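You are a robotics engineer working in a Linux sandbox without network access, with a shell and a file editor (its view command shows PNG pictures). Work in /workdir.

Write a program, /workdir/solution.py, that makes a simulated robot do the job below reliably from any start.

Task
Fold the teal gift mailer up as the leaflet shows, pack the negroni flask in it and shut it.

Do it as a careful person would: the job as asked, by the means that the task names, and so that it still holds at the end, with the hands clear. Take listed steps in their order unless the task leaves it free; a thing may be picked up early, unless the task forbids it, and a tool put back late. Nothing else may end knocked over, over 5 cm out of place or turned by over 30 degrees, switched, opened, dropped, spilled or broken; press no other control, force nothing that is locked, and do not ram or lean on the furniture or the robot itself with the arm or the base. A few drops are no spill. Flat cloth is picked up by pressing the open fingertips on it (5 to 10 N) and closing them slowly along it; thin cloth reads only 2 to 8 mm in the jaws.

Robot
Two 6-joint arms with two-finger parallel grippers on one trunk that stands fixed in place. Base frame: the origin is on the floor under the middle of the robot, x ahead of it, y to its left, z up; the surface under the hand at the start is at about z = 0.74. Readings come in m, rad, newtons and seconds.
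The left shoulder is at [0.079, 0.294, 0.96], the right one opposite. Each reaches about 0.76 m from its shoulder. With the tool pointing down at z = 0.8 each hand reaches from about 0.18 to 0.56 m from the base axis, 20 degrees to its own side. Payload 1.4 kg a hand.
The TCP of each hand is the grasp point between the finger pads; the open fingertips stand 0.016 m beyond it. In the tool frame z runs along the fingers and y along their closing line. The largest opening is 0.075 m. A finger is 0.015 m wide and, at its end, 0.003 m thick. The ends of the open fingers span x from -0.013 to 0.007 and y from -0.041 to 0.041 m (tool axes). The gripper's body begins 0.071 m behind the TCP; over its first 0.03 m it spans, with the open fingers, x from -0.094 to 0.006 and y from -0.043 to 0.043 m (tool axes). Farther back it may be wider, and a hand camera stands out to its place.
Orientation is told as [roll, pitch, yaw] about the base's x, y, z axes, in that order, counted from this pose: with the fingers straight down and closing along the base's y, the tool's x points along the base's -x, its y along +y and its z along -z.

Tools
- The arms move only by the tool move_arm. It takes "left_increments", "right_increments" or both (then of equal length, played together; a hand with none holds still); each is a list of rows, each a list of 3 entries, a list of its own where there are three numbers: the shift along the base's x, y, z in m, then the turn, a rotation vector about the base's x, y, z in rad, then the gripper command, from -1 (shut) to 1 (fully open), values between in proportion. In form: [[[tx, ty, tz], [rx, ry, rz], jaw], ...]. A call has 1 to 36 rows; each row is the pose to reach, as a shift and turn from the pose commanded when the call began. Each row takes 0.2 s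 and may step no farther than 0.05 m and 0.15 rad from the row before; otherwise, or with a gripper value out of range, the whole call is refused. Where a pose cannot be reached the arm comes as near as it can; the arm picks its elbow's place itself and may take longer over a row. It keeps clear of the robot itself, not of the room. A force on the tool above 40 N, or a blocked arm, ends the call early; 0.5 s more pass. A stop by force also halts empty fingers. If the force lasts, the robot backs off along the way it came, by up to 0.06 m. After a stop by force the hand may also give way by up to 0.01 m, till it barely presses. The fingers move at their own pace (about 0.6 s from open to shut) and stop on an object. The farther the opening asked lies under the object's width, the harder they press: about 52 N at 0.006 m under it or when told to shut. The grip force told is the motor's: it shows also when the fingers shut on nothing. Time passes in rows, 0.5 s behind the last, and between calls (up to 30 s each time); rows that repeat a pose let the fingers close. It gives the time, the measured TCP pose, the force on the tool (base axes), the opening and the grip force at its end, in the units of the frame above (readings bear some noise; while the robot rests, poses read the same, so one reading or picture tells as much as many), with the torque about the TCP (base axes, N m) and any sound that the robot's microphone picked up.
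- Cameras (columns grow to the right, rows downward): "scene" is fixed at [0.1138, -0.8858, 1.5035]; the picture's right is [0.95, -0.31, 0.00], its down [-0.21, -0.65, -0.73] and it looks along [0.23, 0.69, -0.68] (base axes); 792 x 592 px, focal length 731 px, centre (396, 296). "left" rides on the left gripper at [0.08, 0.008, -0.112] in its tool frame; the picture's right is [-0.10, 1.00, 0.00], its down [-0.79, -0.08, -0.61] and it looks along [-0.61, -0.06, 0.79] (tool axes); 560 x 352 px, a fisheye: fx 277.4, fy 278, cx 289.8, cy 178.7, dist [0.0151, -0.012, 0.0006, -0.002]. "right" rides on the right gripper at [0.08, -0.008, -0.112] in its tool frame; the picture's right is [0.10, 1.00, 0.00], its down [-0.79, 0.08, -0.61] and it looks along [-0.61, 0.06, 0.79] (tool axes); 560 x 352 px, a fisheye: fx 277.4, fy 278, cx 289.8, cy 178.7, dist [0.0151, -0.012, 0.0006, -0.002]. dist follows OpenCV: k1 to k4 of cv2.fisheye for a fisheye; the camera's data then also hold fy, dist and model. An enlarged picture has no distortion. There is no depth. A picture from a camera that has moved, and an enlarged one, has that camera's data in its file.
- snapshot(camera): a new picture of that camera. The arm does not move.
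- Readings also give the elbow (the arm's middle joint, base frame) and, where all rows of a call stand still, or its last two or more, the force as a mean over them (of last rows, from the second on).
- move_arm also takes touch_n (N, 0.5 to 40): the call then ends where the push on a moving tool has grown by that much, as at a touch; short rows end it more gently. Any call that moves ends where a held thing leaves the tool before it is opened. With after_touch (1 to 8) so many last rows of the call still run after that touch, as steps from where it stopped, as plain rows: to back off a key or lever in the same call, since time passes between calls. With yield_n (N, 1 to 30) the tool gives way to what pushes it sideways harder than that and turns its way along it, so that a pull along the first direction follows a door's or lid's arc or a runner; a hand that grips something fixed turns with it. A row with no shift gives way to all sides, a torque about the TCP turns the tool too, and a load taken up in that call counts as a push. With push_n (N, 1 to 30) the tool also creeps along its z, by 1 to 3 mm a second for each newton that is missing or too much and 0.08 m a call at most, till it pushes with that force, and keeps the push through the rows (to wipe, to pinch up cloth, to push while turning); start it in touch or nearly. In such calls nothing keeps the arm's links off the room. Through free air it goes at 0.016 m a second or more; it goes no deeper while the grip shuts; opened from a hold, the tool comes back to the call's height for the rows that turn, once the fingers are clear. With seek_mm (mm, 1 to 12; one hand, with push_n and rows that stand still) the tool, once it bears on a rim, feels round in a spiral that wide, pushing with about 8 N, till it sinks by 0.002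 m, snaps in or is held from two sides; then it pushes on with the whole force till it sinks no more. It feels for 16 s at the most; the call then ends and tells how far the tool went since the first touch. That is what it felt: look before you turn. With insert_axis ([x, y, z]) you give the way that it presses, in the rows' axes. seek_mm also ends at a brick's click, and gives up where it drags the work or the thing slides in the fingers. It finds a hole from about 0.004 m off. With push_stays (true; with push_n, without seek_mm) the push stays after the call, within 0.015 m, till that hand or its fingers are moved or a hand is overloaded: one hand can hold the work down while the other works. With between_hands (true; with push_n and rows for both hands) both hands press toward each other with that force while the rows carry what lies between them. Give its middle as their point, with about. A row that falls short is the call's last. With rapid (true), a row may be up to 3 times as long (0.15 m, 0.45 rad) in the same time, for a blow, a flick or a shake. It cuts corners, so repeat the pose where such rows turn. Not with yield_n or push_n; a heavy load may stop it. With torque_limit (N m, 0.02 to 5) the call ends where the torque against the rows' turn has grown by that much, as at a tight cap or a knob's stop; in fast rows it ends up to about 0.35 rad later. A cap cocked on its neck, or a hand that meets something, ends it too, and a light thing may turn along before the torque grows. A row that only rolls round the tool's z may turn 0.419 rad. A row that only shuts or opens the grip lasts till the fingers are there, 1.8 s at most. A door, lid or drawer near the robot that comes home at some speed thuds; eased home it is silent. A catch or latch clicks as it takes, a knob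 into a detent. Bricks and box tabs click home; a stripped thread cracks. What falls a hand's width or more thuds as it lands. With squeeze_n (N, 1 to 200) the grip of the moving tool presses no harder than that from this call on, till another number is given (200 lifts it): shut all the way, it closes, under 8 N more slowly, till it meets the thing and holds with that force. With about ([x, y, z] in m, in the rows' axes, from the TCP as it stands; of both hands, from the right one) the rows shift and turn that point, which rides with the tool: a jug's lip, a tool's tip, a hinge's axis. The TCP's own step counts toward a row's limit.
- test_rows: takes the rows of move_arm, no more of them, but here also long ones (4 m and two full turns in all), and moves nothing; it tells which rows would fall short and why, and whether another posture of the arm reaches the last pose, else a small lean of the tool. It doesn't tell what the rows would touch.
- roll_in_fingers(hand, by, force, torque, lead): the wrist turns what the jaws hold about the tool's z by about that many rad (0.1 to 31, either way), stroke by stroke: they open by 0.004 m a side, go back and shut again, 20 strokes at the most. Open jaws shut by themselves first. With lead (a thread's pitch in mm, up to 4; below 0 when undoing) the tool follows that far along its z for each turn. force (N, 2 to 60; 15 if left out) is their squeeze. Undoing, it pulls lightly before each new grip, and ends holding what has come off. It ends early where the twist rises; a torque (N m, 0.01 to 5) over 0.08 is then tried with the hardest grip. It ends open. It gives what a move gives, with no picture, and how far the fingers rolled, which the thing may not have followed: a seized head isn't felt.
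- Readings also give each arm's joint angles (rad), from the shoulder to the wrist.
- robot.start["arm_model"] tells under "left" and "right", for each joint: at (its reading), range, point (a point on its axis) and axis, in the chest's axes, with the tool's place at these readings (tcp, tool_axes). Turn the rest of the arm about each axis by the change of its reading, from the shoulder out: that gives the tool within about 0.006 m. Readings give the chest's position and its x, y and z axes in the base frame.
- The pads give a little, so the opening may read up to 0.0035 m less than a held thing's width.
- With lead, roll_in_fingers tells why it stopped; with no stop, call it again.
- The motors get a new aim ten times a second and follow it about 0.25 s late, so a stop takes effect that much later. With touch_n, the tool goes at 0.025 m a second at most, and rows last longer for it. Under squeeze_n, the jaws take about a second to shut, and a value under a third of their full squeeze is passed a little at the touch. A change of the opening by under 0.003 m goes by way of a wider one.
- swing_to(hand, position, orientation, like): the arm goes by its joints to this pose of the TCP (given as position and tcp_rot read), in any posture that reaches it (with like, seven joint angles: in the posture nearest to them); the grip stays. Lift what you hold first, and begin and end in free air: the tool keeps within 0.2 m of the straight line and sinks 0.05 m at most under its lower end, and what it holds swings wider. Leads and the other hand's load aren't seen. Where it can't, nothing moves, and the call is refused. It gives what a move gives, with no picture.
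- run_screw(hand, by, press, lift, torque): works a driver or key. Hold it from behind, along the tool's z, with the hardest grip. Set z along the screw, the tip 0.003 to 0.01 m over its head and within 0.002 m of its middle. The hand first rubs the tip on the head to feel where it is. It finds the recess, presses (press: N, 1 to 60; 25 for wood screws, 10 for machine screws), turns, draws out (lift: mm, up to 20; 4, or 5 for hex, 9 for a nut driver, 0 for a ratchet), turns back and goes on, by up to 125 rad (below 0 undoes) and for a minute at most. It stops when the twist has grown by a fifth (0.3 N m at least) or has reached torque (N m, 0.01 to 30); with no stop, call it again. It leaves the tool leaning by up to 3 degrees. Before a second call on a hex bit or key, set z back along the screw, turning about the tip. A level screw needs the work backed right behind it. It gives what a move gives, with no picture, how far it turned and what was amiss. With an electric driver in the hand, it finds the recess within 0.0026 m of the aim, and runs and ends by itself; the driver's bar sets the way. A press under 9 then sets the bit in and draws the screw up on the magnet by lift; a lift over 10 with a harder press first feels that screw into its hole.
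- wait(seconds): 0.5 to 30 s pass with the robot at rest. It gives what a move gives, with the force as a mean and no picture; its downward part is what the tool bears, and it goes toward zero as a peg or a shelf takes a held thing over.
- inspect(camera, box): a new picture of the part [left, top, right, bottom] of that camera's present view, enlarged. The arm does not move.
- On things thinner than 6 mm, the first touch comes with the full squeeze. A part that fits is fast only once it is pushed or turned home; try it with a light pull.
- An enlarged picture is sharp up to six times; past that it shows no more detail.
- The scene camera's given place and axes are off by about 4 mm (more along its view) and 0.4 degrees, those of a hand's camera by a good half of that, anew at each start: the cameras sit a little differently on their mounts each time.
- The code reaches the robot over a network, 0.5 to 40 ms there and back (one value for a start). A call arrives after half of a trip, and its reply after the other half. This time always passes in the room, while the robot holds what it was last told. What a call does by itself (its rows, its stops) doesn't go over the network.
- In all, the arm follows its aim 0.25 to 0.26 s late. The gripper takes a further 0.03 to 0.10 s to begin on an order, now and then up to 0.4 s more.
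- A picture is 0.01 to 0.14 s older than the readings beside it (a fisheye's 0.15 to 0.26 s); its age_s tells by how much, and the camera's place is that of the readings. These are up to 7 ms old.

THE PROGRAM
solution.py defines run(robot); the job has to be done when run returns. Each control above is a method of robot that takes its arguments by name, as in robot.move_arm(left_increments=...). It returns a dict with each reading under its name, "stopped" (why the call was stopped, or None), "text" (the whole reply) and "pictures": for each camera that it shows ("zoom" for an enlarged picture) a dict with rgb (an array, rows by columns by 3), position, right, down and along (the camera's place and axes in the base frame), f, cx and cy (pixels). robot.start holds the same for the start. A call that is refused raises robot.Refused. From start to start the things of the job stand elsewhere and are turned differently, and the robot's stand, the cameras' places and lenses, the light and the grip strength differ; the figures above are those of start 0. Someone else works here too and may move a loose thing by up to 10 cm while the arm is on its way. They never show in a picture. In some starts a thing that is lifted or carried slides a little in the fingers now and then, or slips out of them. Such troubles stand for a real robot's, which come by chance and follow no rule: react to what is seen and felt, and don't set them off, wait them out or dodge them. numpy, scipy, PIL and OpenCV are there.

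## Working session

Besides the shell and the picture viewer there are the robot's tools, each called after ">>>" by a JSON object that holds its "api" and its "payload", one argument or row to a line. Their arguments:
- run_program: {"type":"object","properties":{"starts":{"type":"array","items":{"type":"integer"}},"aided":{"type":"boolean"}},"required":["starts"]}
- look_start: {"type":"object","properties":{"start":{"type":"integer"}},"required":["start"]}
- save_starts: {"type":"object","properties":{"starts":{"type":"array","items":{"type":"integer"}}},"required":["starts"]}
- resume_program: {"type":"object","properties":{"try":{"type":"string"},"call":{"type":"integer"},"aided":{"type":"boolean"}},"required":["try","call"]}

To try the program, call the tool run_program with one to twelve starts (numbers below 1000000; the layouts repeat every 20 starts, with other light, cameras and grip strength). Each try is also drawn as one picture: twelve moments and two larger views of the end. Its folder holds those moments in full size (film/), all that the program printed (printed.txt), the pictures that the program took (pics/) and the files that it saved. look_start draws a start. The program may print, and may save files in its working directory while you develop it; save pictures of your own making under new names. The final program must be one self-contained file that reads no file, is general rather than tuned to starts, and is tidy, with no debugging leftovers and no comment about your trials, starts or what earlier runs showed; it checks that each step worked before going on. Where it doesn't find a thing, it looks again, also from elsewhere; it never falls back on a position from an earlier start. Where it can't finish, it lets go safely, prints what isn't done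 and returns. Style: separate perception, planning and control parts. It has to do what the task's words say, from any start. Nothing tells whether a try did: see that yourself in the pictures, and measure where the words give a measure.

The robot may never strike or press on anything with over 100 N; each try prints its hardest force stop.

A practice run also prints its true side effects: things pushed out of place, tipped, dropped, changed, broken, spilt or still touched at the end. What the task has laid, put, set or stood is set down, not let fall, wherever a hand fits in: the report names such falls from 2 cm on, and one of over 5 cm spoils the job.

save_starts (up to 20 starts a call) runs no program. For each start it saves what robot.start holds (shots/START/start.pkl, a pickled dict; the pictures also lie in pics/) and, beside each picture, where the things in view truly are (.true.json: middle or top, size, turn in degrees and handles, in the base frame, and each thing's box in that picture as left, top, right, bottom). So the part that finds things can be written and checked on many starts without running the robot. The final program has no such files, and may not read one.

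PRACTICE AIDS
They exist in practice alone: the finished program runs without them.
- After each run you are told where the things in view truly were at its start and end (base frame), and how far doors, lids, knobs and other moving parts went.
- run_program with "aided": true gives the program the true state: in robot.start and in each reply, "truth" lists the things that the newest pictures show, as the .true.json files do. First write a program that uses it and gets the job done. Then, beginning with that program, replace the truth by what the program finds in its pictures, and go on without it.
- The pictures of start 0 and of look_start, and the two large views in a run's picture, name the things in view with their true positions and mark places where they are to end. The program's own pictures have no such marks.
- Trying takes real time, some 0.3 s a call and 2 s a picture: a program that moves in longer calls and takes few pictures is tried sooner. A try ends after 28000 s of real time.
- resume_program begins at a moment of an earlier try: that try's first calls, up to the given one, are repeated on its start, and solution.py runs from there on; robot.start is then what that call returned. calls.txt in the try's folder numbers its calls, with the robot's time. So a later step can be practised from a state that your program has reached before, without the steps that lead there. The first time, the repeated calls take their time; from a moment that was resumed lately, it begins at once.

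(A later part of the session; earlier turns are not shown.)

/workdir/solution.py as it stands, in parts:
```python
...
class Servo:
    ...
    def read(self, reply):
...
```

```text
truly, at the start (base frame, m): teal gift mailer middle [0.304, -0.124, 0.741], turned -80.0 degrees; negroni flask middle [0.29, 0.257, 0.753], turned 41.0 degrees; teal gift mailer inside top [0.308, -0.123, 0.743], turned -80.0 degrees; teal gift mailer left inner wall middle [0.273, 0.056, 0.741], turned to 0.0 degrees (shut 90.0, open 0.0); teal gift mailer left wall top middle [0.278, 0.026, 0.741], turned to 0.0 degrees (shut 90.0, open 0.0); teal gift mailer left back ear middle [0.364, 0.002, 0.741], turned to 0.0 degrees (shut 90.0, open 0.0); teal gift mailer left outer wall middle [0.283, -0.004, 0.741], turned to -0.0 degrees (shut 90.0, open 0.0); teal gift mailer front wall middle [0.224, -0.137, 0.741], turned to 0.0 degrees (shut 90.0, open 0.0); teal gift mailer back wall middle [0.384, -0.11, 0.741], turned to -0.0 degrees (shut 90.0, open 0.0); teal gift mailer right outer wall middle [0.324, -0.243, 0.741], turned to -0.0 degrees (shut 90.0, open 0.0); teal gift mailer left lid wing middle [0.446, 0.004, 0.741], turned to 0.0 degrees (shut 90.0, open 0.0); teal gift mailer right front ear middle [0.244, -0.249, 0.741], turned to -0.0 degrees (shut 90.0, open 0.0); teal gift mailer left front ear middle [0.206, -0.025, 0.741], turned to -0.0 degrees (shut 90.0, open 0.0); teal gift mailer right back ear middle [0.402, -0.222, 0.741], turned to 0.0 degrees (shut 90.0, open 0.0); teal gift mailer right wall top middle [0.329, -0.273, 0.741], turned to 0.0 degrees (shut 90.0, open 0.0); teal gift mailer right inner wall middle [0.335, -0.303, 0.741], turned to 0.0 degrees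 (shut 90.0, open 0.0)
truly, at the end (base frame, m): teal gift mailer right wall top middle [0.386, -0.027, 0.796], turned to 92.4 degrees (shut 90.0, open 0.0); teal gift mailer left wall top middle [0.383, 0.153, 0.797], turned to 88.0 degrees (shut 90.0, open 0.0); teal gift mailer right lid wing middle [0.386, -0.019, 0.774], turned to 88.2 degrees (shut 90.0, open 0.0); teal gift mailer right outer wall middle [0.386, -0.03, 0.769], turned to 89.5 degrees (shut 90.0, open 0.0); teal gift mailer left lid wing middle [0.384, 0.146, 0.774], turned to 88.9 degrees (shut 90.0, open 0.0); teal gift mailer left outer wall middle [0.383, 0.157, 0.769], turned to 89.5 degrees (shut 90.0, open 0.0); teal gift mailer right inner wall middle [0.386, -0.023, 0.769], turned to 87.5 degrees (shut 90.0, open 0.0); teal gift mailer left inner wall middle [0.383, 0.15, 0.77], turned to 91.3 degrees (shut 90.0, open 0.0); teal gift mailer lid middle [0.385, 0.063, 0.794], turned to 91.2 degrees (shut 90.0, open 0.0); teal gift mailer front wall middle [0.33, 0.062, 0.769], turned to 88.3 degrees (shut 90.0, open 0.0); teal gift mailer tuck flap middle [0.333, 0.062, 0.768], turned to 88.3 degrees (shut 90.0, open 0.0)
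truly, parts that move: teal gift mailer left inner wall turns from 90 (shut) to 0 (open) degrees: 0 at the start, -1.6 to 109.9 on the way, 91.3 at the end; teal gift mailer left wall top turns from 90 (shut) to 0 (open) degrees: 0 at the start, -1.6 to 93.5 on the way, 88 at the end; teal gift mailer left back ear turns from 90 (shut) to 0 (open) degrees: 0 at the start, -4.4 to 140.9 on the way, 89.5 at the end; teal gift mailer left outer wall turns from 90 (shut) to 0 (open) degrees: -0 at the start, -5 to 90.5 on the way, 89.5 at the end; teal gift mailer front wall turns from 90 (shut) to 0 (open) degrees: 0 at the start, 0 to 139.9 on the way, 88.3 at the end; teal gift mailer back wall turns from 90 (shut) to 0 (open) degrees: -0 at the start, -0.2 to 137.1 on the way, 91.3 at the end; teal gift mailer right outer wall turns from 90 (shut) to 0 (open) degrees: -0 at the start, -0.1 to 90.5 on the way, 89.5 at the end; teal gift mailer left lid wing turns from 90 (shut) to 0 (open) degrees: 0 at the start, 0 to 153.1 on the way, 88.9 at the end

start 98: the program ran to its end; ended at 755 s after 451 calls; force stops 0; side effects: none; picture: runs/091_start98/film.png
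truly, at the start (base frame, m): teal gift mailer middle [0.426, -0.072, 0.741], turned -131.0 degrees; negroni flask middle [0.61, 0.149, 0.753], turned -22.0 degrees; teal gift mailer inside top [0.429, -0.075, 0.743], turned -131.0 degrees; teal gift mailer right outer wall middle [0.347, -0.164, 0.741], turned to -0.0 degrees (shut 90.0, open 0.0); teal gift mailer right wall top middle [0.327, -0.187, 0.741], turned to 0.0 degrees (shut 90.0, open 0.0); teal gift mailer right inner wall middle [0.307, -0.21, 0.741], turned to 0.0 degrees (shut 90.0, open 0.0); teal gift mailer right back ear middle [0.413, -0.211, 0.741], turned to 0.0 degrees (shut 90.0, open 0.0); teal gift mailer right front ear middle [0.291, -0.106, 0.741], turned to -0.0 degrees (shut 90.0, open 0.0); teal gift mailer back wall middle [0.488, -0.126, 0.741], turned to -0.0 degrees (shut 90.0, open 0.0); teal gift mailer front wall middle [0.365, -0.019, 0.741], turned to 0.0 degrees (shut 90.0, open 0.0); teal gift mailer right lid wing middle [0.483, -0.255, 0.741], turned to 0.0 degrees (shut 90.0, open 0.0); teal gift mailer lid middle [0.549, -0.178, 0.741], turned to -0.0 degrees (shut 90.0, open 0.0); teal gift mailer left outer wall middle [0.505, 0.019, 0.741], turned to -0.0 degrees (shut 90.0, open 0.0); teal gift mailer left back ear middle [0.561, -0.039, 0.741], turned to 0.0 degrees (shut 90.0, open 0.0); teal gift mailer left front ear middle [0.44, 0.066, 0.741], turned to -0.0 degrees (shut 90.0, open 0.0); teal gift mailer tuck flap middle [0.606, -0.227, 0.741], turned to -0.0 degrees (shut 90.0, open 0.0)
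truly, at the end (base frame, m): teal gift mailer right wall top middle [0.397, -0.072, 0.796], turned to 93.2 degrees (shut 90.0, open 0.0); teal gift mailer left wall top middle [0.392, 0.109, 0.797], turned to 85.0 degrees (shut 90.0, open 0.0); teal gift mailer right lid wing middle [0.397, -0.064, 0.774], turned to 87.6 degrees (shut 90.0, open 0.0); teal gift mailer right outer wall middle [0.397, -0.075, 0.769], turned to 89.5 degrees (shut 90.0, open 0.0); teal gift mailer left lid wing middle [0.392, 0.101, 0.774], turned to 88.9 degrees (shut 90.0, open 0.0); teal gift mailer right inner wall middle [0.397, -0.068, 0.769], turned to 87.2 degrees (shut 90.0, open 0.0); teal gift mailer left outer wall middle [0.392, 0.112, 0.769], turned to 89.5 degrees (shut 90.0, open 0.0); teal gift mailer left inner wall middle [0.392, 0.105, 0.77], turned to 94.3 degrees (shut 90.0, open 0.0); teal gift mailer lid middle [0.394, 0.019, 0.794], turned to 91.2 degrees (shut 90.0, open 0.0); teal gift mailer front wall middle [0.34, 0.017, 0.769], turned to 89.0 degrees (shut 90.0, open 0.0); teal gift mailer tuck flap middle [0.343, 0.017, 0.768], turned to 88.4 degrees (shut 90.0, open 0.0); teal gift mailer back wall middle [0.447, 0.02, 0.769], turned to 91.4 degrees (shut 90.0, open 0.0); mailer leaflet middle [0.233, -0.533, 0.873], turned -135.0 degrees
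truly, parts that move: teal gift mailer right outer wall turns from 90 (shut) to 0 (open) degrees: -0 at the start, -0 to 90.6 on the way, 89.5 at the end; teal gift mailer right wall top turns from 90 (shut) to 0 (open) degrees: 0 at the start, 0 to 98.2 on the way, 93.2 at the end; teal gift mailer right inner wall turns from 90 (shut) to 0 (open) degrees: 0 at the start, 0 to 106.9 on the way, 87.2 at the end; teal gift mailer right back ear turns from 90 (shut) to 0 (open) degrees: 0 at the start, -3.1 to 146.9 on the way, 89.5 at the end; teal gift mailer right front ear turns from 90 (shut) to 0 (open) degrees: -0 at the start, -20.7 to 145.3 on the way, 89.5 at the end; teal gift mailer back wall turns from 90 (shut) to 0 (open) degrees: -0 at the start, -0.2 to 136.9 on the way, 91.4 at the end; teal gift mailer front wall turns from 90 (shut) to 0 (open) degrees: 0 at the start, 0 to 143.7 on the way, 89 at the end; teal gift mailer right lid wing turns from 90 (shut) to 0 (open) degrees: 0 at the start, -0.4 to 151 on the way, 87.6 at the end
```

```bash
cd /workdir && head -30 src/10_geom.py && wc -l src/[0-9]*.py && cat src/[0-9]*.py > solution.py && python -m py_compile solution.py && (python -m pyflakes solution.py || true) && grep -n -i -E "truth|pickle|open\(|imwrite|\.save|debug|start [0-9]|trial" solution.py
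```

```text
import re
import time
from contextlib import suppress

import cv2
import numpy as np
from scipy.optimize import least_squares
from scipy.spatial import ConvexHull
from scipy.spatial.transform import Rotation

# =============================================================================
# Geometry
# =============================================================================

MM = 0.001
DEG = np.pi / 180
TABLE_Z = 0.74
LEFT, RIGHT = 1, -1
SIDES = (LEFT, RIGHT)
NAME = {LEFT: "left", RIGHT: "right"}
DOWN = np.diag([-1.0, 1.0, -1.0])


class Failed(Exception):
    """A step could not be done."""


def rotv(vector):
    return cv2.Rodrigues(np.asarray(vector, float))[0]

    85 src/10_geom.py
   186 src/20_arm.py
   125 src/30_card.py
   165 src/40_see.py
   301 src/45_find.py
   505 src/50_plan.py
   259 src/60_ctl.py
   671 src/70_job.py
  2297 total
177:        joints = least_squares(lambda trial: gap(goal, self.tip(trial)) * (100, 100, 100, 1, 1, 1),
744:                    trial = Mailer(mailer.place + move, mailer.folds)
745:                    score = self.coverage(trial)
747:                        best, mailer = score, trial
808:        def merit(trial):
809:            total = self.coverage(trial) / 60
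811:                pixels, normals = self.edges(sight, trial, names)[2:]
python3.13: No module named pyflakes
```

```bash
cd /workdir && python - <<'E'
s=open('src/10_geom.py').read()
doc='''"""Fold the teal gift mailer, pack the flask in it and shut it.

The file runs from the bottom up: geometry and models of the arm and the card, perception (where the blank,
its folds and the flask are), planning (the hands' paths), control (moves that allow for the soft arms),
and the job, whose steps are each checked in pictures and done again where they did not take.
"""
'''
if not s.startswith('"""'):
    open('src/10_geom.py','w').write(doc+s)
E
cat src/[0-9]*.py > solution.py && python -m py_compile solution.py && python - <<'E'
import ast,re,collections
s=open('/workdir/solution.py').read()
t=ast.parse(s)
names=[]
for n in ast.walk(t):
    if isinstance(n,(ast.FunctionDef,ast.ClassDef)): names.append(n.name)
for n in t.body:
    if isinstance(n,ast.Assign):
        for x in ast.walk(n.targets[0]):
            if isinstance(x,ast.Name): names.append(x.id)
    if isinstance(n,(ast.Import,ast.ImportFrom)):
        for a in n.names: names.append(a.asname or a.name)
for k in names:
    if len(re.findall(r'\b'+k+r'\b',s))<2: print('unused',k)
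E
grep -n -E "truth|pickle|imwrite" solution.py; grep -n "^# [A-Z]" solution.py
```

```text
18:# Geometry
93:# Model of an arm and its hand
279:# Model of the mailer and the flask
281:# The mailer's frame lies under the middle of its floor: u toward the lid, v to the left.
404:# Perception
870:# Planning
872:# Aims are laid out in the mailer's frame, in mm and degrees, with v counted
930:# Where the arms have the best reach for each kind of work: (x, y, yaw) of the mailer.
936:# What blank and hands sweep over meanwhile, in mm.
1375:# Control
```

```bash
cd /workdir && sed -i 's/^The file runs from the bottom up: geometry/The parts, in order: geometry/' src/10_geom.py && cat src/[0-9]*.py > solution.py && python -m py_compile solution.py && head -8 solution.py && mkdir -p keep && cp solution.py keep/final_a.py
```

```text
"""Fold the teal gift mailer, pack the flask in it and shut it.

The parts, in order: geometry and models of the arm and the card, perception (where the blank,
its folds and the flask are), planning (the hands' paths), control (moves that allow for the soft arms),
and the job, whose steps are each checked in pictures and done again where they did not take.
"""
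import re
import time
```

>>> {"api": "run_program", "payload": {
  "starts": [102,103,106,107,111,112,114,116,117,119]
}}

```text
start 102: the program ran to its end; ended at 733 s after 439 calls; force stops 0; side effects: none; picture: runs/092_start102/film.png
truly, at the start (base frame, m): teal gift mailer middle [0.309, -0.126, 0.741], turned -106.0 degrees; negroni flask middle [0.425, 0.216, 0.753], turned -114.0 degrees; teal gift mailer inside top [0.313, -0.127, 0.743], turned -106.0 degrees; teal gift mailer left front ear middle [0.262, 0.005, 0.741], turned to -0.0 degrees (shut 90.0, open 0.0); teal gift mailer left wall top middle [0.35, 0.02, 0.741], turned to 0.0 degrees (shut 90.0, open 0.0); teal gift mailer left outer wall middle [0.341, -0.01, 0.741], turned to -0.0 degrees (shut 90.0, open 0.0); teal gift mailer left inner wall middle [0.358, 0.049, 0.741], turned to 0.0 degrees (shut 90.0, open 0.0); teal gift mailer front wall middle [0.231, -0.105, 0.741], turned to 0.0 degrees (shut 90.0, open 0.0); teal gift mailer back wall middle [0.388, -0.148, 0.741], turned to -0.0 degrees (shut 90.0, open 0.0); teal gift mailer right outer wall middle [0.276, -0.243, 0.741], turned to -0.0 degrees (shut 90.0, open 0.0); teal gift mailer right front ear middle [0.201, -0.214, 0.741], turned to -0.0 degrees (shut 90.0, open 0.0); teal gift mailer right back ear middle [0.356, -0.257, 0.741], turned to 0.0 degrees (shut 90.0, open 0.0); teal gift mailer right wall top middle [0.268, -0.273, 0.741], turned to 0.0 degrees (shut 90.0, open 0.0); teal gift mailer left back ear middle [0.417, -0.038, 0.741], turned to 0.0 degrees (shut 90.0, open 0.0); teal gift mailer right inner wall middle [0.26, -0.302, 0.741], turned to 0.0 degrees (shut 90.0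, open 0.0); teal gift mailer lid middle [0.464, -0.17, 0.741], turned to -0.0 degrees (shut 90.0, open 0.0)
truly, at the end (base frame, m): teal gift mailer left wall top middle [0.372, 0.159, 0.797], turned to 86.0 degrees (shut 90.0, open 0.0); teal gift mailer right wall top middle [0.381, -0.021, 0.796], turned to 93.4 degrees (shut 90.0, open 0.0); teal gift mailer right lid wing middle [0.381, -0.014, 0.774], turned to 87.6 degrees (shut 90.0, open 0.0); teal gift mailer left lid wing middle [0.373, 0.151, 0.774], turned to 88.9 degrees (shut 90.0, open 0.0); teal gift mailer right outer wall middle [0.381, -0.024, 0.769], turned to 89.5 degrees (shut 90.0, open 0.0); teal gift mailer left outer wall middle [0.372, 0.162, 0.769], turned to 89.5 degrees (shut 90.0, open 0.0); teal gift mailer left inner wall middle [0.372, 0.155, 0.77], turned to 93.2 degrees (shut 90.0, open 0.0); teal gift mailer right inner wall middle [0.381, -0.018, 0.769], turned to 87.0 degrees (shut 90.0, open 0.0); teal gift mailer lid middle [0.377, 0.069, 0.794], turned to 91.3 degrees (shut 90.0, open 0.0); teal gift mailer front wall middle [0.322, 0.066, 0.769], turned to 88.4 degrees (shut 90.0, open 0.0); teal gift mailer tuck flap middle [0.325, 0.066, 0.768], turned to 88.2 degrees (shut 90.0, open 0.0); teal gift mailer back wall middle [0.43, 0.072, 0.769], turned to 91.3 degrees (shut 90.0, open 0.0)
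truly, parts that move: teal gift mailer left front ear turns from 90 (shut) to 0 (open) degrees: -0 at the start, -20.4 to 138.1 on the way, 89.4 at the end; teal gift mailer left wall top turns from 90 (shut) to 0 (open) degrees: 0 at the start, -1.6 to 97.6 on the way, 86 at the end; teal gift mailer left outer wall turns from 90 (shut) to 0 (open) degrees: -0 at the start, -4 to 90.7 on the way, 89.5 at the end; teal gift mailer left inner wall turns from 90 (shut) to 0 (open) degrees: 0 at the start, -1.6 to 108.4 on the way, 93.2 at the end; teal gift mailer front wall turns from 90 (shut) to 0 (open) degrees: 0 at the start, 0 to 142.9 on the way, 88.4 at the end; teal gift mailer back wall turns from 90 (shut) to 0 (open) degrees: -0 at the start, -0 to 137.1 on the way, 91.3 at the end; teal gift mailer right outer wall turns from 90 (shut) to 0 (open) degrees: -0 at the start, -0.1 to 90.5 on the way, 89.5 at the end; teal gift mailer right front ear turns from 90 (shut) to 0 (open) degrees: -0 at the start, -18.6 to 149.1 on the way, 89.5 at the end
The mailer is folded, packed and shut.

start 103: the program ran to its end; ended at 730 s after 434 calls; force stops 0; side effects: none; picture: runs/092_start103/film.png
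truly, at the start (base frame, m): teal gift mailer middle [0.431, -0.011, 0.741], turned -53.0 degrees; negroni flask middle [0.429, 0.241, 0.753], turned -36.0 degrees; teal gift mailer inside top [0.434, -0.008, 0.743], turned -53.0 degrees; teal gift mailer left inner wall middle [0.322, 0.135, 0.741], turned to 0.0 degrees (shut 90.0, open 0.0); teal gift mailer left wall top middle [0.34, 0.11, 0.741], turned to 0.0 degrees (shut 90.0, open 0.0); mailer leaflet middle [0.59, -0.456, 0.873], turned -77.0 degrees; teal gift mailer left outer wall middle [0.359, 0.086, 0.741], turned to -0.0 degrees (shut 90.0, open 0.0); teal gift mailer left front ear middle [0.299, 0.032, 0.741], turned to -0.0 degrees (shut 90.0, open 0.0); teal gift mailer left back ear middle [0.427, 0.128, 0.741], turned to 0.0 degrees (shut 90.0, open 0.0); teal gift mailer left lid wing middle [0.5, 0.168, 0.741], turned to 0.0 degrees (shut 90.0, open 0.0); teal gift mailer front wall middle [0.366, -0.06, 0.741], turned to 0.0 degrees (shut 90.0, open 0.0); teal gift mailer back wall middle [0.497, 0.038, 0.741], turned to -0.0 degrees (shut 90.0, open 0.0); teal gift mailer lid middle [0.56, 0.086, 0.741], turned to -0.0 degrees (shut 90.0, open 0.0); teal gift mailer right front ear middle [0.435, -0.15, 0.741], turned to -0.0 degrees (shut 90.0, open 0.0); teal gift mailer tuck flap middle [0.621, 0.132, 0.741], turned to -0.0 degrees (shut 90.0, open 0.0); teal gift mailer right inner wall middle [0.541, -0.156, 0.741], turned to 0.0 degrees (shut 90.0, open 0.0)
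truly, at the end (base frame, m): teal gift mailer left wall top middle [0.381, 0.158, 0.797], turned to 85.2 degrees (shut 90.0, open 0.0); teal gift mailer right wall top middle [0.389, -0.022, 0.796], turned to 92.9 degrees (shut 90.0, open 0.0); teal gift mailer left lid wing middle [0.383, 0.15, 0.774], turned to 88.9 degrees (shut 90.0, open 0.0); teal gift mailer right lid wing middle [0.389, -0.014, 0.774], turned to 88.3 degrees (shut 90.0, open 0.0); teal gift mailer left outer wall middle [0.381, 0.162, 0.769], turned to 89.5 degrees (shut 90.0, open 0.0); teal gift mailer right outer wall middle [0.389, -0.025, 0.769], turned to 89.5 degrees (shut 90.0, open 0.0); teal gift mailer left inner wall middle [0.381, 0.154, 0.77], turned to 94.0 degrees (shut 90.0, open 0.0); teal gift mailer right inner wall middle [0.388, -0.019, 0.769], turned to 86.9 degrees (shut 90.0, open 0.0); teal gift mailer lid middle [0.386, 0.068, 0.794], turned to 91.8 degrees (shut 90.0, open 0.0); teal gift mailer front wall middle [0.33, 0.066, 0.769], turned to 88.8 degrees (shut 90.0, open 0.0); teal gift mailer tuck flap middle [0.334, 0.066, 0.768], turned to 87.7 degrees (shut 90.0, open 0.0); teal gift mailer back wall middle [0.439, 0.07, 0.769], turned to 90.8 degrees (shut 90.0, open 0.0)
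truly, parts that move: teal gift mailer left inner wall turns from 90 (shut) to 0 (open) degrees: 0 at the start, -1.6 to 107.5 on the way, 94 at the end; teal gift mailer left wall top turns from 90 (shut) to 0 (open) degrees: 0 at the start, -1.6 to 97.6 on the way, 85.2 at the end; teal gift mailer left outer wall turns from 90 (shut) to 0 (open) degrees: -0 at the start, -4.2 to 90.8 on the way, 89.5 at the end; teal gift mailer left front ear turns from 90 (shut) to 0 (open) degrees: -0 at the start, -19.4 to 141.5 on the way, 89.5 at the end; teal gift mailer left back ear turns from 90 (shut) to 0 (open) degrees: 0 at the start, -5.5 to 142.4 on the way, 89.5 at the end; teal gift mailer left lid wing turns from 90 (shut) to 0 (open) degrees: 0 at the start, -1.9 to 152.7 on the way, 88.9 at the end; teal gift mailer front wall turns from 90 (shut) to 0 (open) degrees: 0 at the start, 0 to 142.6 on the way, 88.8 at the end; teal gift mailer back wall turns from 90 (shut) to 0 (open) degrees: -0 at the start, -0 to 137.3 on the way, 90.8 at the end
The mailer is folded, packed and shut.

start 106: the program ran to its end; ended at 783 s after 466 calls; force stops 0; side effects: none; picture: runs/092_start106/film.png
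truly, at the start (base frame, m): teal gift mailer middle [0.323, -0.154, 0.741], turned -92.0 degrees; negroni flask middle [0.421, 0.186, 0.753], turned -140.0 degrees; teal gift mailer inside top [0.327, -0.154, 0.743], turned -92.0 degrees; teal gift mailer right outer wall middle [0.32, -0.275, 0.741], turned to -0.0 degrees (shut 90.0, open 0.0); teal gift mailer right wall top middle [0.319, -0.306, 0.741], turned to 0.0 degrees (shut 90.0, open 0.0); teal gift mailer left inner wall middle [0.328, 0.028, 0.741], turned to 0.0 degrees (shut 90.0, open 0.0); teal gift mailer right front ear middle [0.24, -0.265, 0.741], turned to -0.0 degrees (shut 90.0, open 0.0); teal gift mailer left wall top middle [0.327, -0.002, 0.741], turned to 0.0 degrees (shut 90.0, open 0.0); teal gift mailer right inner wall middle [0.318, -0.336, 0.741], turned to 0.0 degrees (shut 90.0, open 0.0); teal gift mailer left front ear middle [0.246, -0.038, 0.741], turned to -0.0 degrees (shut 90.0, open 0.0); teal gift mailer right back ear middle [0.4, -0.27, 0.741], turned to 0.0 degrees (shut 90.0, open 0.0); teal gift mailer left outer wall middle [0.327, -0.033, 0.741], turned to -0.0 degrees (shut 90.0, open 0.0); teal gift mailer front wall middle [0.242, -0.152, 0.741], turned to 0.0 degrees (shut 90.0, open 0.0); teal gift mailer back wall middle [0.405, -0.156, 0.741], turned to -0.0 degrees (shut 90.0, open 0.0); teal gift mailer left back ear middle [0.406, -0.043, 0.741], turned to 0.0 degrees (shut 90.0, open 0.0); teal gift mailer right lid wing middle [0.483, -0.26, 0.741], turned to 0.0 degrees (shut 90.0, open 0.0)
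truly, at the end (base frame, m): teal gift mailer right wall top middle [0.394, -0.022, 0.796], turned to 93.5 degrees (shut 90.0, open 0.0); teal gift mailer left wall top middle [0.388, 0.158, 0.797], turned to 86.9 degrees (shut 90.0, open 0.0); teal gift mailer right lid wing middle [0.395, -0.014, 0.774], turned to 87.6 degrees (shut 90.0, open 0.0); teal gift mailer right outer wall middle [0.394, -0.025, 0.769], turned to 89.5 degrees (shut 90.0, open 0.0); teal gift mailer left lid wing middle [0.389, 0.151, 0.774], turned to 88.9 degrees (shut 90.0, open 0.0); teal gift mailer right inner wall middle [0.394, -0.019, 0.769], turned to 86.9 degrees (shut 90.0, open 0.0); teal gift mailer left outer wall middle [0.388, 0.162, 0.769], turned to 89.5 degrees (shut 90.0, open 0.0); teal gift mailer left inner wall middle [0.388, 0.155, 0.77], turned to 92.3 degrees (shut 90.0, open 0.0); teal gift mailer lid middle [0.392, 0.068, 0.794], turned to 91.6 degrees (shut 90.0, open 0.0); teal gift mailer front wall middle [0.337, 0.066, 0.769], turned to 88.4 degrees (shut 90.0, open 0.0); teal gift mailer tuck flap middle [0.34, 0.066, 0.768], turned to 87.8 degrees (shut 90.0, open 0.0); teal gift mailer back wall middle [0.445, 0.07, 0.769], turned to 90.9 degrees (shut 90.0, open 0.0)
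truly, parts that move: teal gift mailer right outer wall turns from 90 (shut) to 0 (open) degrees: -0 at the start, -0.1 to 90.5 on the way, 89.5 at the end; teal gift mailer right wall top turns from 90 (shut) to 0 (open) degrees: 0 at the start, 0 to 97.6 on the way, 93.5 at the end; teal gift mailer left inner wall turns from 90 (shut) to 0 (open) degrees: 0 at the start, -1.6 to 108.5 on the way, 92.3 at the end; teal gift mailer right front ear turns from 90 (shut) to 0 (open) degrees: -0 at the start, -12.6 to 140.3 on the way, 89.5 at the end; teal gift mailer left wall top turns from 90 (shut) to 0 (open) degrees: 0 at the start, -1.6 to 96.3 on the way, 86.9 at the end; teal gift mailer right inner wall turns from 90 (shut) to 0 (open) degrees: 0 at the start, 0 to 109.5 on the way, 86.9 at the end; teal gift mailer left front ear turns from 90 (shut) to 0 (open) degrees: -0 at the start, -15.3 to 134 on the way, 89.4 at the end; teal gift mailer right back ear turns from 90 (shut) to 0 (open) degrees: 0 at the start, -3 to 144.4 on the way, 89.5 at the end
The mailer is folded, packed and shut.

start 107: the program ran to its end; ended at 792 s after 488 calls; force stops 0; side effects: none; picture: runs/092_start107/film.png
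truly, at the start (base frame, m): teal gift mailer middle [0.293, 0.015, 0.741], turned -43.0 degrees; negroni flask middle [0.306, 0.305, 0.753], turned -49.0 degrees; teal gift mailer inside top [0.296, 0.018, 0.743], turned -43.0 degrees; teal gift mailer front wall middle [0.238, -0.045, 0.741], turned to 0.0 degrees (shut 90.0, open 0.0); teal gift mailer right front ear middle [0.322, -0.121, 0.741], turned to -0.0 degrees (shut 90.0, open 0.0); teal gift mailer right outer wall middle [0.382, -0.067, 0.741], turned to -0.0 degrees (shut 90.0, open 0.0); teal gift mailer back wall middle [0.349, 0.075, 0.741], turned to -0.0 degrees (shut 90.0, open 0.0); teal gift mailer left front ear middle [0.155, 0.033, 0.741], turned to -0.0 degrees (shut 90.0, open 0.0); teal gift mailer right wall top middle [0.405, -0.088, 0.741], turned to 0.0 degrees (shut 90.0, open 0.0); teal gift mailer left outer wall middle [0.204, 0.097, 0.741], turned to -0.0 degrees (shut 90.0, open 0.0); teal gift mailer right back ear middle [0.431, -0.003, 0.741], turned to 0.0 degrees (shut 90.0, open 0.0); teal gift mailer left lid wing middle [0.328, 0.203, 0.741], turned to 0.0 degrees (shut 90.0, open 0.0); teal gift mailer right inner wall middle [0.427, -0.109, 0.741], turned to 0.0 degrees (shut 90.0, open 0.0); teal gift mailer left wall top middle [0.181, 0.118, 0.741], turned to -0.0 degrees (shut 90.0, open 0.0); teal gift mailer left back ear middle [0.264, 0.151, 0.741], turned to 0.0 degrees (shut 90.0, open 0.0); teal gift mailer tuck flap middle [0.454, 0.19, 0.741], turned to -0.0 degrees (shut 90.0, open 0.0)
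truly, at the end (base frame, m): teal gift mailer right wall top middle [0.385, -0.02, 0.797], turned to 81.0 degrees (shut 90.0, open 0.0); teal gift mailer left wall top middle [0.387, 0.161, 0.797], turned to 83.3 degrees (shut 90.0, open 0.0); teal gift mailer right lid wing middle [0.385, -0.012, 0.774], turned to 88.9 degrees (shut 90.0, open 0.0); teal gift mailer right outer wall middle [0.385, -0.023, 0.769], turned to 89.6 degrees (shut 90.0, open 0.0); teal gift mailer right inner wall middle [0.385, -0.016, 0.77], turned to 98.1 degrees (shut 90.0, open 0.0); teal gift mailer left lid wing middle [0.387, 0.153, 0.774], turned to 88.9 degrees (shut 90.0, open 0.0); teal gift mailer left outer wall middle [0.387, 0.164, 0.769], turned to 89.5 degrees (shut 90.0, open 0.0); teal gift mailer left inner wall middle [0.387, 0.157, 0.77], turned to 95.9 degrees (shut 90.0, open 0.0); teal gift mailer lid middle [0.386, 0.07, 0.794], turned to 91.2 degrees (shut 90.0, open 0.0); teal gift mailer front wall middle [0.331, 0.071, 0.769], turned to 88.9 degrees (shut 90.0, open 0.0); teal gift mailer tuck flap middle [0.334, 0.071, 0.768], turned to 88.3 degrees (shut 90.0, open 0.0); teal gift mailer back wall middle [0.439, 0.07, 0.769], turned to 91.4 degrees (shut 90.0, open 0.0)
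truly, parts that move: teal gift mailer front wall turns from 90 (shut) to 0 (open) degrees: 0 at the start, 0 to 139.4 on the way, 88.9 at the end; teal gift mailer right front ear turns from 90 (shut) to 0 (open) degrees: -0 at the start, -9.7 to 140.5 on the way, 89.5 at the end; teal gift mailer right outer wall turns from 90 (shut) to 0 (open) degrees: -0 at the start, -0.1 to 90.5 on the way, 89.6 at the end; teal gift mailer back wall turns from 90 (shut) to 0 (open) degrees: -0 at the start, -0.1 to 136.8 on the way, 91.4 at the end; teal gift mailer left front ear turns from 90 (shut) to 0 (open) degrees: -0 at the start, -12 to 145 on the way, 89.5 at the end; teal gift mailer right wall top turns from 90 (shut) to 0 (open) degrees: 0 at the start, 0 to 91.7 on the way, 81 at the end; teal gift mailer left outer wall turns from 90 (shut) to 0 (open) degrees: -0 at the start, -5.6 to 90.6 on the way, 89.5 at the end; teal gift mailer right back ear turns from 90 (shut) to 0 (open) degrees: 0 at the start, -3 to 146.5 on the way, 89.5 at the end
The mailer is folded, packed and shut.

start 111: the program ran to its end; ended at 791 s after 468 calls; force stops 0; side effects: none; picture: runs/092_start111/film.png
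truly, at the start (base frame, m): teal gift mailer middle [0.318, -0.037, 0.741], turned -87.0 degrees; negroni flask middle [0.543, 0.172, 0.753], turned 169.0 degrees; teal gift mailer inside top [0.322, -0.037, 0.743], turned -87.0 degrees; teal gift mailer right outer wall middle [0.324, -0.158, 0.741], turned to -0.0 degrees (shut 90.0, open 0.0); teal gift mailer right wall top middle [0.326, -0.189, 0.741], turned to 0.0 degrees (shut 90.0, open 0.0); teal gift mailer right front ear middle [0.244, -0.155, 0.741], turned to -0.0 degrees (shut 90.0, open 0.0); teal gift mailer right back ear middle [0.404, -0.146, 0.741], turned to 0.0 degrees (shut 90.0, open 0.0); teal gift mailer front wall middle [0.237, -0.042, 0.741], turned to -0.0 degrees (shut 90.0, open 0.0); teal gift mailer back wall middle [0.399, -0.033, 0.741], turned to -0.0 degrees (shut 90.0, open 0.0); teal gift mailer right inner wall middle [0.328, -0.219, 0.741], turned to 0.0 degrees (shut 90.0, open 0.0); door lever middle [0.039, 0.622, 1.021], turned to -0.0 degrees (shut 0.0, open 40.0); teal gift mailer right lid wing middle [0.485, -0.131, 0.741], turned to 0.0 degrees (shut 90.0, open 0.0); teal gift mailer lid middle [0.479, -0.029, 0.741], turned to -0.0 degrees (shut 90.0, open 0.0); teal gift mailer left outer wall middle [0.311, 0.083, 0.741], turned to -0.0 degrees (shut 90.0, open 0.0); teal gift mailer left front ear middle [0.232, 0.072, 0.741], turned to -0.0 degrees (shut 90.0, open 0.0); teal gift mailer left back ear middle [0.392, 0.08, 0.741], turned to 0.0 degrees (shut 90.0, open 0.0)
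truly, at the end (base frame, m): teal gift mailer right wall top middle [0.382, -0.014, 0.796], turned to 93.1 degrees (shut 90.0, open 0.0); teal gift mailer left wall top middle [0.376, 0.166, 0.797], turned to 83.8 degrees (shut 90.0, open 0.0); teal gift mailer right lid wing middle [0.382, -0.007, 0.774], turned to 87.7 degrees (shut 90.0, open 0.0); teal gift mailer right outer wall middle [0.382, -0.018, 0.769], turned to 89.5 degrees (shut 90.0, open 0.0); teal gift mailer right inner wall middle [0.382, -0.011, 0.769], turned to 87.3 degrees (shut 90.0, open 0.0); teal gift mailer left lid wing middle [0.377, 0.158, 0.774], turned to 88.9 degrees (shut 90.0, open 0.0); teal gift mailer left outer wall middle [0.376, 0.169, 0.769], turned to 89.5 degrees (shut 90.0, open 0.0); teal gift mailer left inner wall middle [0.376, 0.162, 0.77], turned to 95.4 degrees (shut 90.0, open 0.0); teal gift mailer lid middle [0.38, 0.076, 0.794], turned to 91.7 degrees (shut 90.0, open 0.0); teal gift mailer front wall middle [0.324, 0.074, 0.769], turned to 88.9 degrees (shut 90.0, open 0.0); teal gift mailer tuck flap middle [0.328, 0.074, 0.768], turned to 87.8 degrees (shut 90.0, open 0.0)
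truly, parts that move: teal gift mailer right outer wall turns from 90 (shut) to 0 (open) degrees: -0 at the start, -0.1 to 90.5 on the way, 89.5 at the end; teal gift mailer right wall top turns from 90 (shut) to 0 (open) degrees: 0 at the start, 0 to 93.2 on the way, 93.1 at the end; teal gift mailer right front ear turns from 90 (shut) to 0 (open) degrees: -0 at the start, -12.1 to 148.8 on the way, 89.5 at the end; teal gift mailer right back ear turns from 90 (shut) to 0 (open) degrees: 0 at the start, -3.6 to 145.1 on the way, 89.5 at the end; teal gift mailer front wall turns from 90 (shut) to 0 (open) degrees: -0 at the start, -0 to 140.6 on the way, 88.9 at the end; teal gift mailer back wall turns from 90 (shut) to 0 (open) degrees: -0 at the start, -0 to 137 on the way, 90.8 at the end; teal gift mailer right inner wall turns from 90 (shut) to 0 (open) degrees: 0 at the start, 0 to 109.9 on the way, 87.3 at the end; door lever turns from 0 (shut) to 40 (open) degrees: -0 at the start, -0 to -0 on the way, -0 at the end
The mailer is folded, packed and shut.

start 112: the program ran to its end; ended at 731 s after 442 calls; force stops 0; side effects: none; picture: runs/092_start112/film.png
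truly, at the start (base frame, m): teal gift mailer middle [0.323, -0.146, 0.741], turned -82.0 degrees; negroni flask middle [0.437, 0.091, 0.753], turned 61.0 degrees; teal gift mailer inside top [0.327, -0.146, 0.743], turned -82.0 degrees; teal gift mailer right outer wall middle [0.34, -0.266, 0.741], turned to -0.0 degrees (shut 90.0, open 0.0); teal gift mailer right wall top middle [0.344, -0.297, 0.741], turned to 0.0 degrees (shut 90.0, open 0.0); teal gift mailer right inner wall middle [0.349, -0.327, 0.741], turned to 0.0 degrees (shut 90.0, open 0.0); teal gift mailer right back ear middle [0.418, -0.248, 0.741], turned to 0.0 degrees (shut 90.0, open 0.0); teal gift mailer right front ear middle [0.26, -0.27, 0.741], turned to -0.0 degrees (shut 90.0, open 0.0); teal gift mailer back wall middle [0.404, -0.135, 0.741], turned to -0.0 degrees (shut 90.0, open 0.0); teal gift mailer front wall middle [0.243, -0.158, 0.741], turned to -0.0 degrees (shut 90.0, open 0.0); teal gift mailer right lid wing middle [0.498, -0.225, 0.741], turned to 0.0 degrees (shut 90.0, open 0.0); teal gift mailer lid middle [0.483, -0.124, 0.741], turned to -0.0 degrees (shut 90.0, open 0.0); teal gift mailer left outer wall middle [0.306, -0.027, 0.741], turned to -0.0 degrees (shut 90.0, open 0.0); teal gift mailer left back ear middle [0.387, -0.023, 0.741], turned to 0.0 degrees (shut 90.0, open 0.0); teal gift mailer left front ear middle [0.228, -0.045, 0.741], turned to -0.0 degrees (shut 90.0, open 0.0); teal gift mailer tuck flap middle [0.558, -0.113, 0.741], turned to -0.0 degrees (shut 90.0, open 0.0)
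truly, at the end (base frame, m): teal gift mailer right wall top middle [0.385, -0.018, 0.796], turned to 93.5 degrees (shut 90.0, open 0.0); teal gift mailer left wall top middle [0.376, 0.162, 0.797], turned to 85.1 degrees (shut 90.0, open 0.0); teal gift mailer right lid wing middle [0.385, -0.011, 0.774], turned to 87.8 degrees (shut 90.0, open 0.0); teal gift mailer right outer wall middle [0.386, -0.021, 0.769], turned to 89.5 degrees (shut 90.0, open 0.0); teal gift mailer left lid wing middle [0.377, 0.154, 0.774], turned to 88.9 degrees (shut 90.0, open 0.0); teal gift mailer left outer wall middle [0.376, 0.166, 0.769], turned to 89.5 degrees (shut 90.0, open 0.0); teal gift mailer right inner wall middle [0.385, -0.015, 0.769], turned to 86.8 degrees (shut 90.0, open 0.0); teal gift mailer left inner wall middle [0.376, 0.158, 0.77], turned to 94.1 degrees (shut 90.0, open 0.0); teal gift mailer lid middle [0.381, 0.072, 0.794], turned to 91.3 degrees (shut 90.0, open 0.0); teal gift mailer front wall middle [0.326, 0.069, 0.769], turned to 88.9 degrees (shut 90.0, open 0.0); teal gift mailer tuck flap middle [0.329, 0.069, 0.768], turned to 88.2 degrees (shut 90.0, open 0.0); teal gift mailer back wall middle [0.434, 0.075, 0.769], turned to 91.3 degrees (shut 90.0, open 0.0)
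truly, parts that move: teal gift mailer right outer wall turns from 90 (shut) to 0 (open) degrees: -0 at the start, -0.1 to 90.5 on the way, 89.5 at the end; teal gift mailer right wall top turns from 90 (shut) to 0 (open) degrees: 0 at the start, 0 to 98.1 on the way, 93.5 at the end; teal gift mailer right inner wall turns from 90 (shut) to 0 (open) degrees: 0 at the start, 0 to 106 on the way, 86.8 at the end; teal gift mailer right back ear turns from 90 (shut) to 0 (open) degrees: 0 at the start, -3.3 to 145.6 on the way, 89.5 at the end; teal gift mailer right front ear turns from 90 (shut) to 0 (open) degrees: -0 at the start, -11.7 to 145.6 on the way, 89.5 at the end; teal gift mailer back wall turns from 90 (shut) to 0 (open) degrees: -0 at the start, -0.2 to 137 on the way, 91.3 at the end; teal gift mailer front wall turns from 90 (shut) to 0 (open) degrees: -0 at the start, -0 to 140.3 on the way, 88.9 at the end; teal gift mailer right lid wing turns from 90 (shut) to 0 (open) degrees: 0 at the start, 0 to 152.2 on the way, 87.8 at the end
The mailer is folded, packed and shut.

start 114: the program ran to its end; ended at 736 s after 445 calls; force stops 0; side effects: none; picture: runs/092_start114/film.png
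truly, at the start (base frame, m): teal gift mailer middle [0.266, -0.096, 0.741], turned -104.0 degrees; negroni flask middle [0.283, 0.202, 0.753], turned 9.0 degrees; teal gift mailer inside top [0.27, -0.097, 0.743], turned -104.0 degrees; teal gift mailer right back ear middle [0.315, -0.226, 0.741], turned to 0.0 degrees (shut 90.0, open 0.0); teal gift mailer back wall middle [0.345, -0.116, 0.741], turned to -0.0 degrees (shut 90.0, open 0.0); teal gift mailer right lid wing middle [0.397, -0.235, 0.741], turned to 0.0 degrees (shut 90.0, open 0.0); teal gift mailer lid middle [0.422, -0.136, 0.741], turned to -0.0 degrees (shut 90.0, open 0.0); teal gift mailer left inner wall middle [0.311, 0.081, 0.741], turned to 0.0 degrees (shut 90.0, open 0.0); teal gift mailer right outer wall middle [0.235, -0.213, 0.741], turned to -0.0 degrees (shut 90.0, open 0.0); teal gift mailer left wall top middle [0.304, 0.051, 0.741], turned to 0.0 degrees (shut 90.0, open 0.0); teal gift mailer left outer wall middle [0.296, 0.021, 0.741], turned to -0.0 degrees (shut 90.0, open 0.0); teal gift mailer right wall top middle [0.228, -0.243, 0.741], turned to 0.0 degrees (shut 90.0, open 0.0); teal gift mailer tuck flap middle [0.496, -0.155, 0.741], turned to -0.0 degrees (shut 90.0, open 0.0); teal gift mailer left back ear middle [0.372, -0.006, 0.741], turned to 0.0 degrees (shut 90.0, open 0.0); teal gift mailer right inner wall middle [0.22, -0.272, 0.741], turned to 0.0 degrees (shut 90.0, open 0.0); teal gift mailer left front ear middle [0.216, 0.034, 0.741], turned to -0.0 degrees (shut 90.0, open 0.0)
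truly, at the end (base frame, m): teal gift mailer left wall top middle [0.38, 0.16, 0.797], turned to 85.8 degrees (shut 90.0, open 0.0); teal gift mailer right wall top middle [0.382, -0.02, 0.796], turned to 92.9 degrees (shut 90.0, open 0.0); teal gift mailer left lid wing middle [0.381, 0.152, 0.774], turned to 88.9 degrees (shut 90.0, open 0.0); teal gift mailer left outer wall middle [0.38, 0.163, 0.769], turned to 89.5 degrees (shut 90.0, open 0.0); teal gift mailer right lid wing middle [0.382, -0.013, 0.774], turned to 88.1 degrees (shut 90.0, open 0.0); teal gift mailer left inner wall middle [0.38, 0.156, 0.77], turned to 93.5 degrees (shut 90.0, open 0.0); teal gift mailer right outer wall middle [0.382, -0.024, 0.769], turned to 89.5 degrees (shut 90.0, open 0.0); teal gift mailer right inner wall middle [0.382, -0.017, 0.769], turned to 87.1 degrees (shut 90.0, open 0.0); teal gift mailer lid middle [0.381, 0.07, 0.794], turned to 91.2 degrees (shut 90.0, open 0.0); teal gift mailer front wall middle [0.326, 0.069, 0.769], turned to 88.7 degrees (shut 90.0, open 0.0); teal gift mailer tuck flap middle [0.33, 0.069, 0.768], turned to 88.3 degrees (shut 90.0, open 0.0); teal gift mailer back wall middle [0.434, 0.07, 0.769], turned to 91.4 degrees (shut 90.0, open 0.0)
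truly, parts that move: teal gift mailer right back ear turns from 90 (shut) to 0 (open) degrees: 0 at the start, -4.1 to 144.5 on the way, 89.5 at the end; teal gift mailer back wall turns from 90 (shut) to 0 (open) degrees: -0 at the start, -0 to 137.3 on the way, 91.4 at the end; teal gift mailer right lid wing turns from 90 (shut) to 0 (open) degrees: 0 at the start, 0 to 152.7 on the way, 88.1 at the end; teal gift mailer lid turns from 90 (shut) to 0 (open) degrees: -0 at the start, -15.3 to 91.2 on the way, 91.2 at the end; teal gift mailer left inner wall turns from 90 (shut) to 0 (open) degrees: 0 at the start, -1.6 to 107.7 on the way, 93.5 at the end; teal gift mailer right outer wall turns from 90 (shut) to 0 (open) degrees: -0 at the start, -0.1 to 90.5 on the way, 89.5 at the end; teal gift mailer left wall top turns from 90 (shut) to 0 (open) degrees: 0 at the start, -1.6 to 95.3 on the way, 85.8 at the end; teal gift mailer left outer wall turns from 90 (shut) to 0 (open) degrees: -0 at the start, -5.2 to 90.6 on the way, 89.5 at the end
The mailer is folded, packed and shut.

start 116: the program ran to its end; ended at 798 s after 492 calls; force stops 0; side effects: none; picture: runs/092_start116/film.png
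truly, at the start (base frame, m): teal gift mailer middle [0.397, -0.118, 0.741], turned -82.0 degrees; negroni flask middle [0.596, 0.141, 0.753], turned 75.0 degrees; teal gift mailer inside top [0.401, -0.117, 0.743], turned -82.0 degrees; teal gift mailer left front ear middle [0.302, -0.016, 0.741], turned to -0.0 degrees (shut 90.0, open 0.0); teal gift mailer left inner wall middle [0.372, 0.063, 0.741], turned to 0.0 degrees (shut 90.0, open 0.0); teal gift mailer left wall top middle [0.376, 0.033, 0.741], turned to 0.0 degrees (shut 90.0, open 0.0); teal gift mailer left outer wall middle [0.381, 0.002, 0.741], turned to -0.0 degrees (shut 90.0, open 0.0); teal gift mailer right front ear middle [0.332, -0.241, 0.741], turned to -0.0 degrees (shut 90.0, open 0.0); teal gift mailer front wall middle [0.316, -0.129, 0.741], turned to 0.0 degrees (shut 90.0, open 0.0); teal gift mailer right outer wall middle [0.413, -0.238, 0.741], turned to -0.0 degrees (shut 90.0, open 0.0); teal gift mailer right wall top middle [0.417, -0.268, 0.741], turned to 0.0 degrees (shut 90.0, open 0.0); teal gift mailer right inner wall middle [0.421, -0.298, 0.741], turned to 0.0 degrees (shut 90.0, open 0.0); teal gift mailer right back ear middle [0.491, -0.22, 0.741], turned to 0.0 degrees (shut 90.0, open 0.0); teal gift mailer left back ear middle [0.461, 0.005, 0.741], turned to 0.0 degrees (shut 90.0, open 0.0); teal gift mailer back wall middle [0.478, -0.107, 0.741], turned to -0.0 degrees (shut 90.0, open 0.0); teal gift mailer right lid wing middle [0.571, -0.197, 0.741], turned to 0.0 degrees (shut 90.0, open 0.0)
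truly, at the end (base frame, m): teal gift mailer left wall top middle [0.387, 0.155, 0.797], turned to 81.8 degrees (shut 90.0, open 0.0); teal gift mailer right wall top middle [0.39, -0.026, 0.796], turned to 93.0 degrees (shut 90.0, open 0.0); teal gift mailer right lid wing middle [0.39, -0.018, 0.774], turned to 87.6 degrees (shut 90.0, open 0.0); teal gift mailer left lid wing middle [0.387, 0.147, 0.774], turned to 88.9 degrees (shut 90.0, open 0.0); teal gift mailer right outer wall middle [0.39, -0.029, 0.769], turned to 89.5 degrees (shut 90.0, open 0.0); teal gift mailer left outer wall middle [0.387, 0.158, 0.769], turned to 89.5 degrees (shut 90.0, open 0.0); teal gift mailer left inner wall middle [0.387, 0.151, 0.77], turned to 97.4 degrees (shut 90.0, open 0.0); teal gift mailer right inner wall middle [0.39, -0.022, 0.769], turned to 87.4 degrees (shut 90.0, open 0.0); teal gift mailer lid middle [0.389, 0.064, 0.794], turned to 91.4 degrees (shut 90.0, open 0.0); teal gift mailer front wall middle [0.333, 0.063, 0.769], turned to 88.2 degrees (shut 90.0, open 0.0); teal gift mailer tuck flap middle [0.337, 0.063, 0.768], turned to 88.1 degrees (shut 90.0, open 0.0); teal gift mailer back wall middle [0.442, 0.065, 0.769], turned to 91.1 degrees (shut 90.0, open 0.0)
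truly, parts that move: teal gift mailer left front ear turns from 90 (shut) to 0 (open) degrees: -0 at the start, -15.4 to 139.7 on the way, 89.5 at the end; teal gift mailer left inner wall turns from 90 (shut) to 0 (open) degrees: 0 at the start, -1.5 to 109.5 on the way, 97.4 at the end; teal gift mailer left wall top turns from 90 (shut) to 0 (open) degrees: 0 at the start, -1.6 to 92.8 on the way, 81.8 at the end; teal gift mailer left outer wall turns from 90 (shut) to 0 (open) degrees: -0 at the start, -2.8 to 90.6 on the way, 89.5 at the end; teal gift mailer right front ear turns from 90 (shut) to 0 (open) degrees: -0 at the start, -12.7 to 138 on the way, 89.5 at the end; teal gift mailer front wall turns from 90 (shut) to 0 (open) degrees: 0 at the start, 0 to 140.8 on the way, 88.2 at the end; teal gift mailer right outer wall turns from 90 (shut) to 0 (open) degrees: -0 at the start, -0 to 90.5 on the way, 89.5 at the end; teal gift mailer right wall top turns from 90 (shut) to 0 (open) degrees: 0 at the start, 0 to 93 on the way, 93 at the end
The mailer is folded, packed and shut.

start 117: the program ran to its end; ended at 756 s after 456 calls; force stops 0; side effects: none; picture: runs/092_start117/film.png
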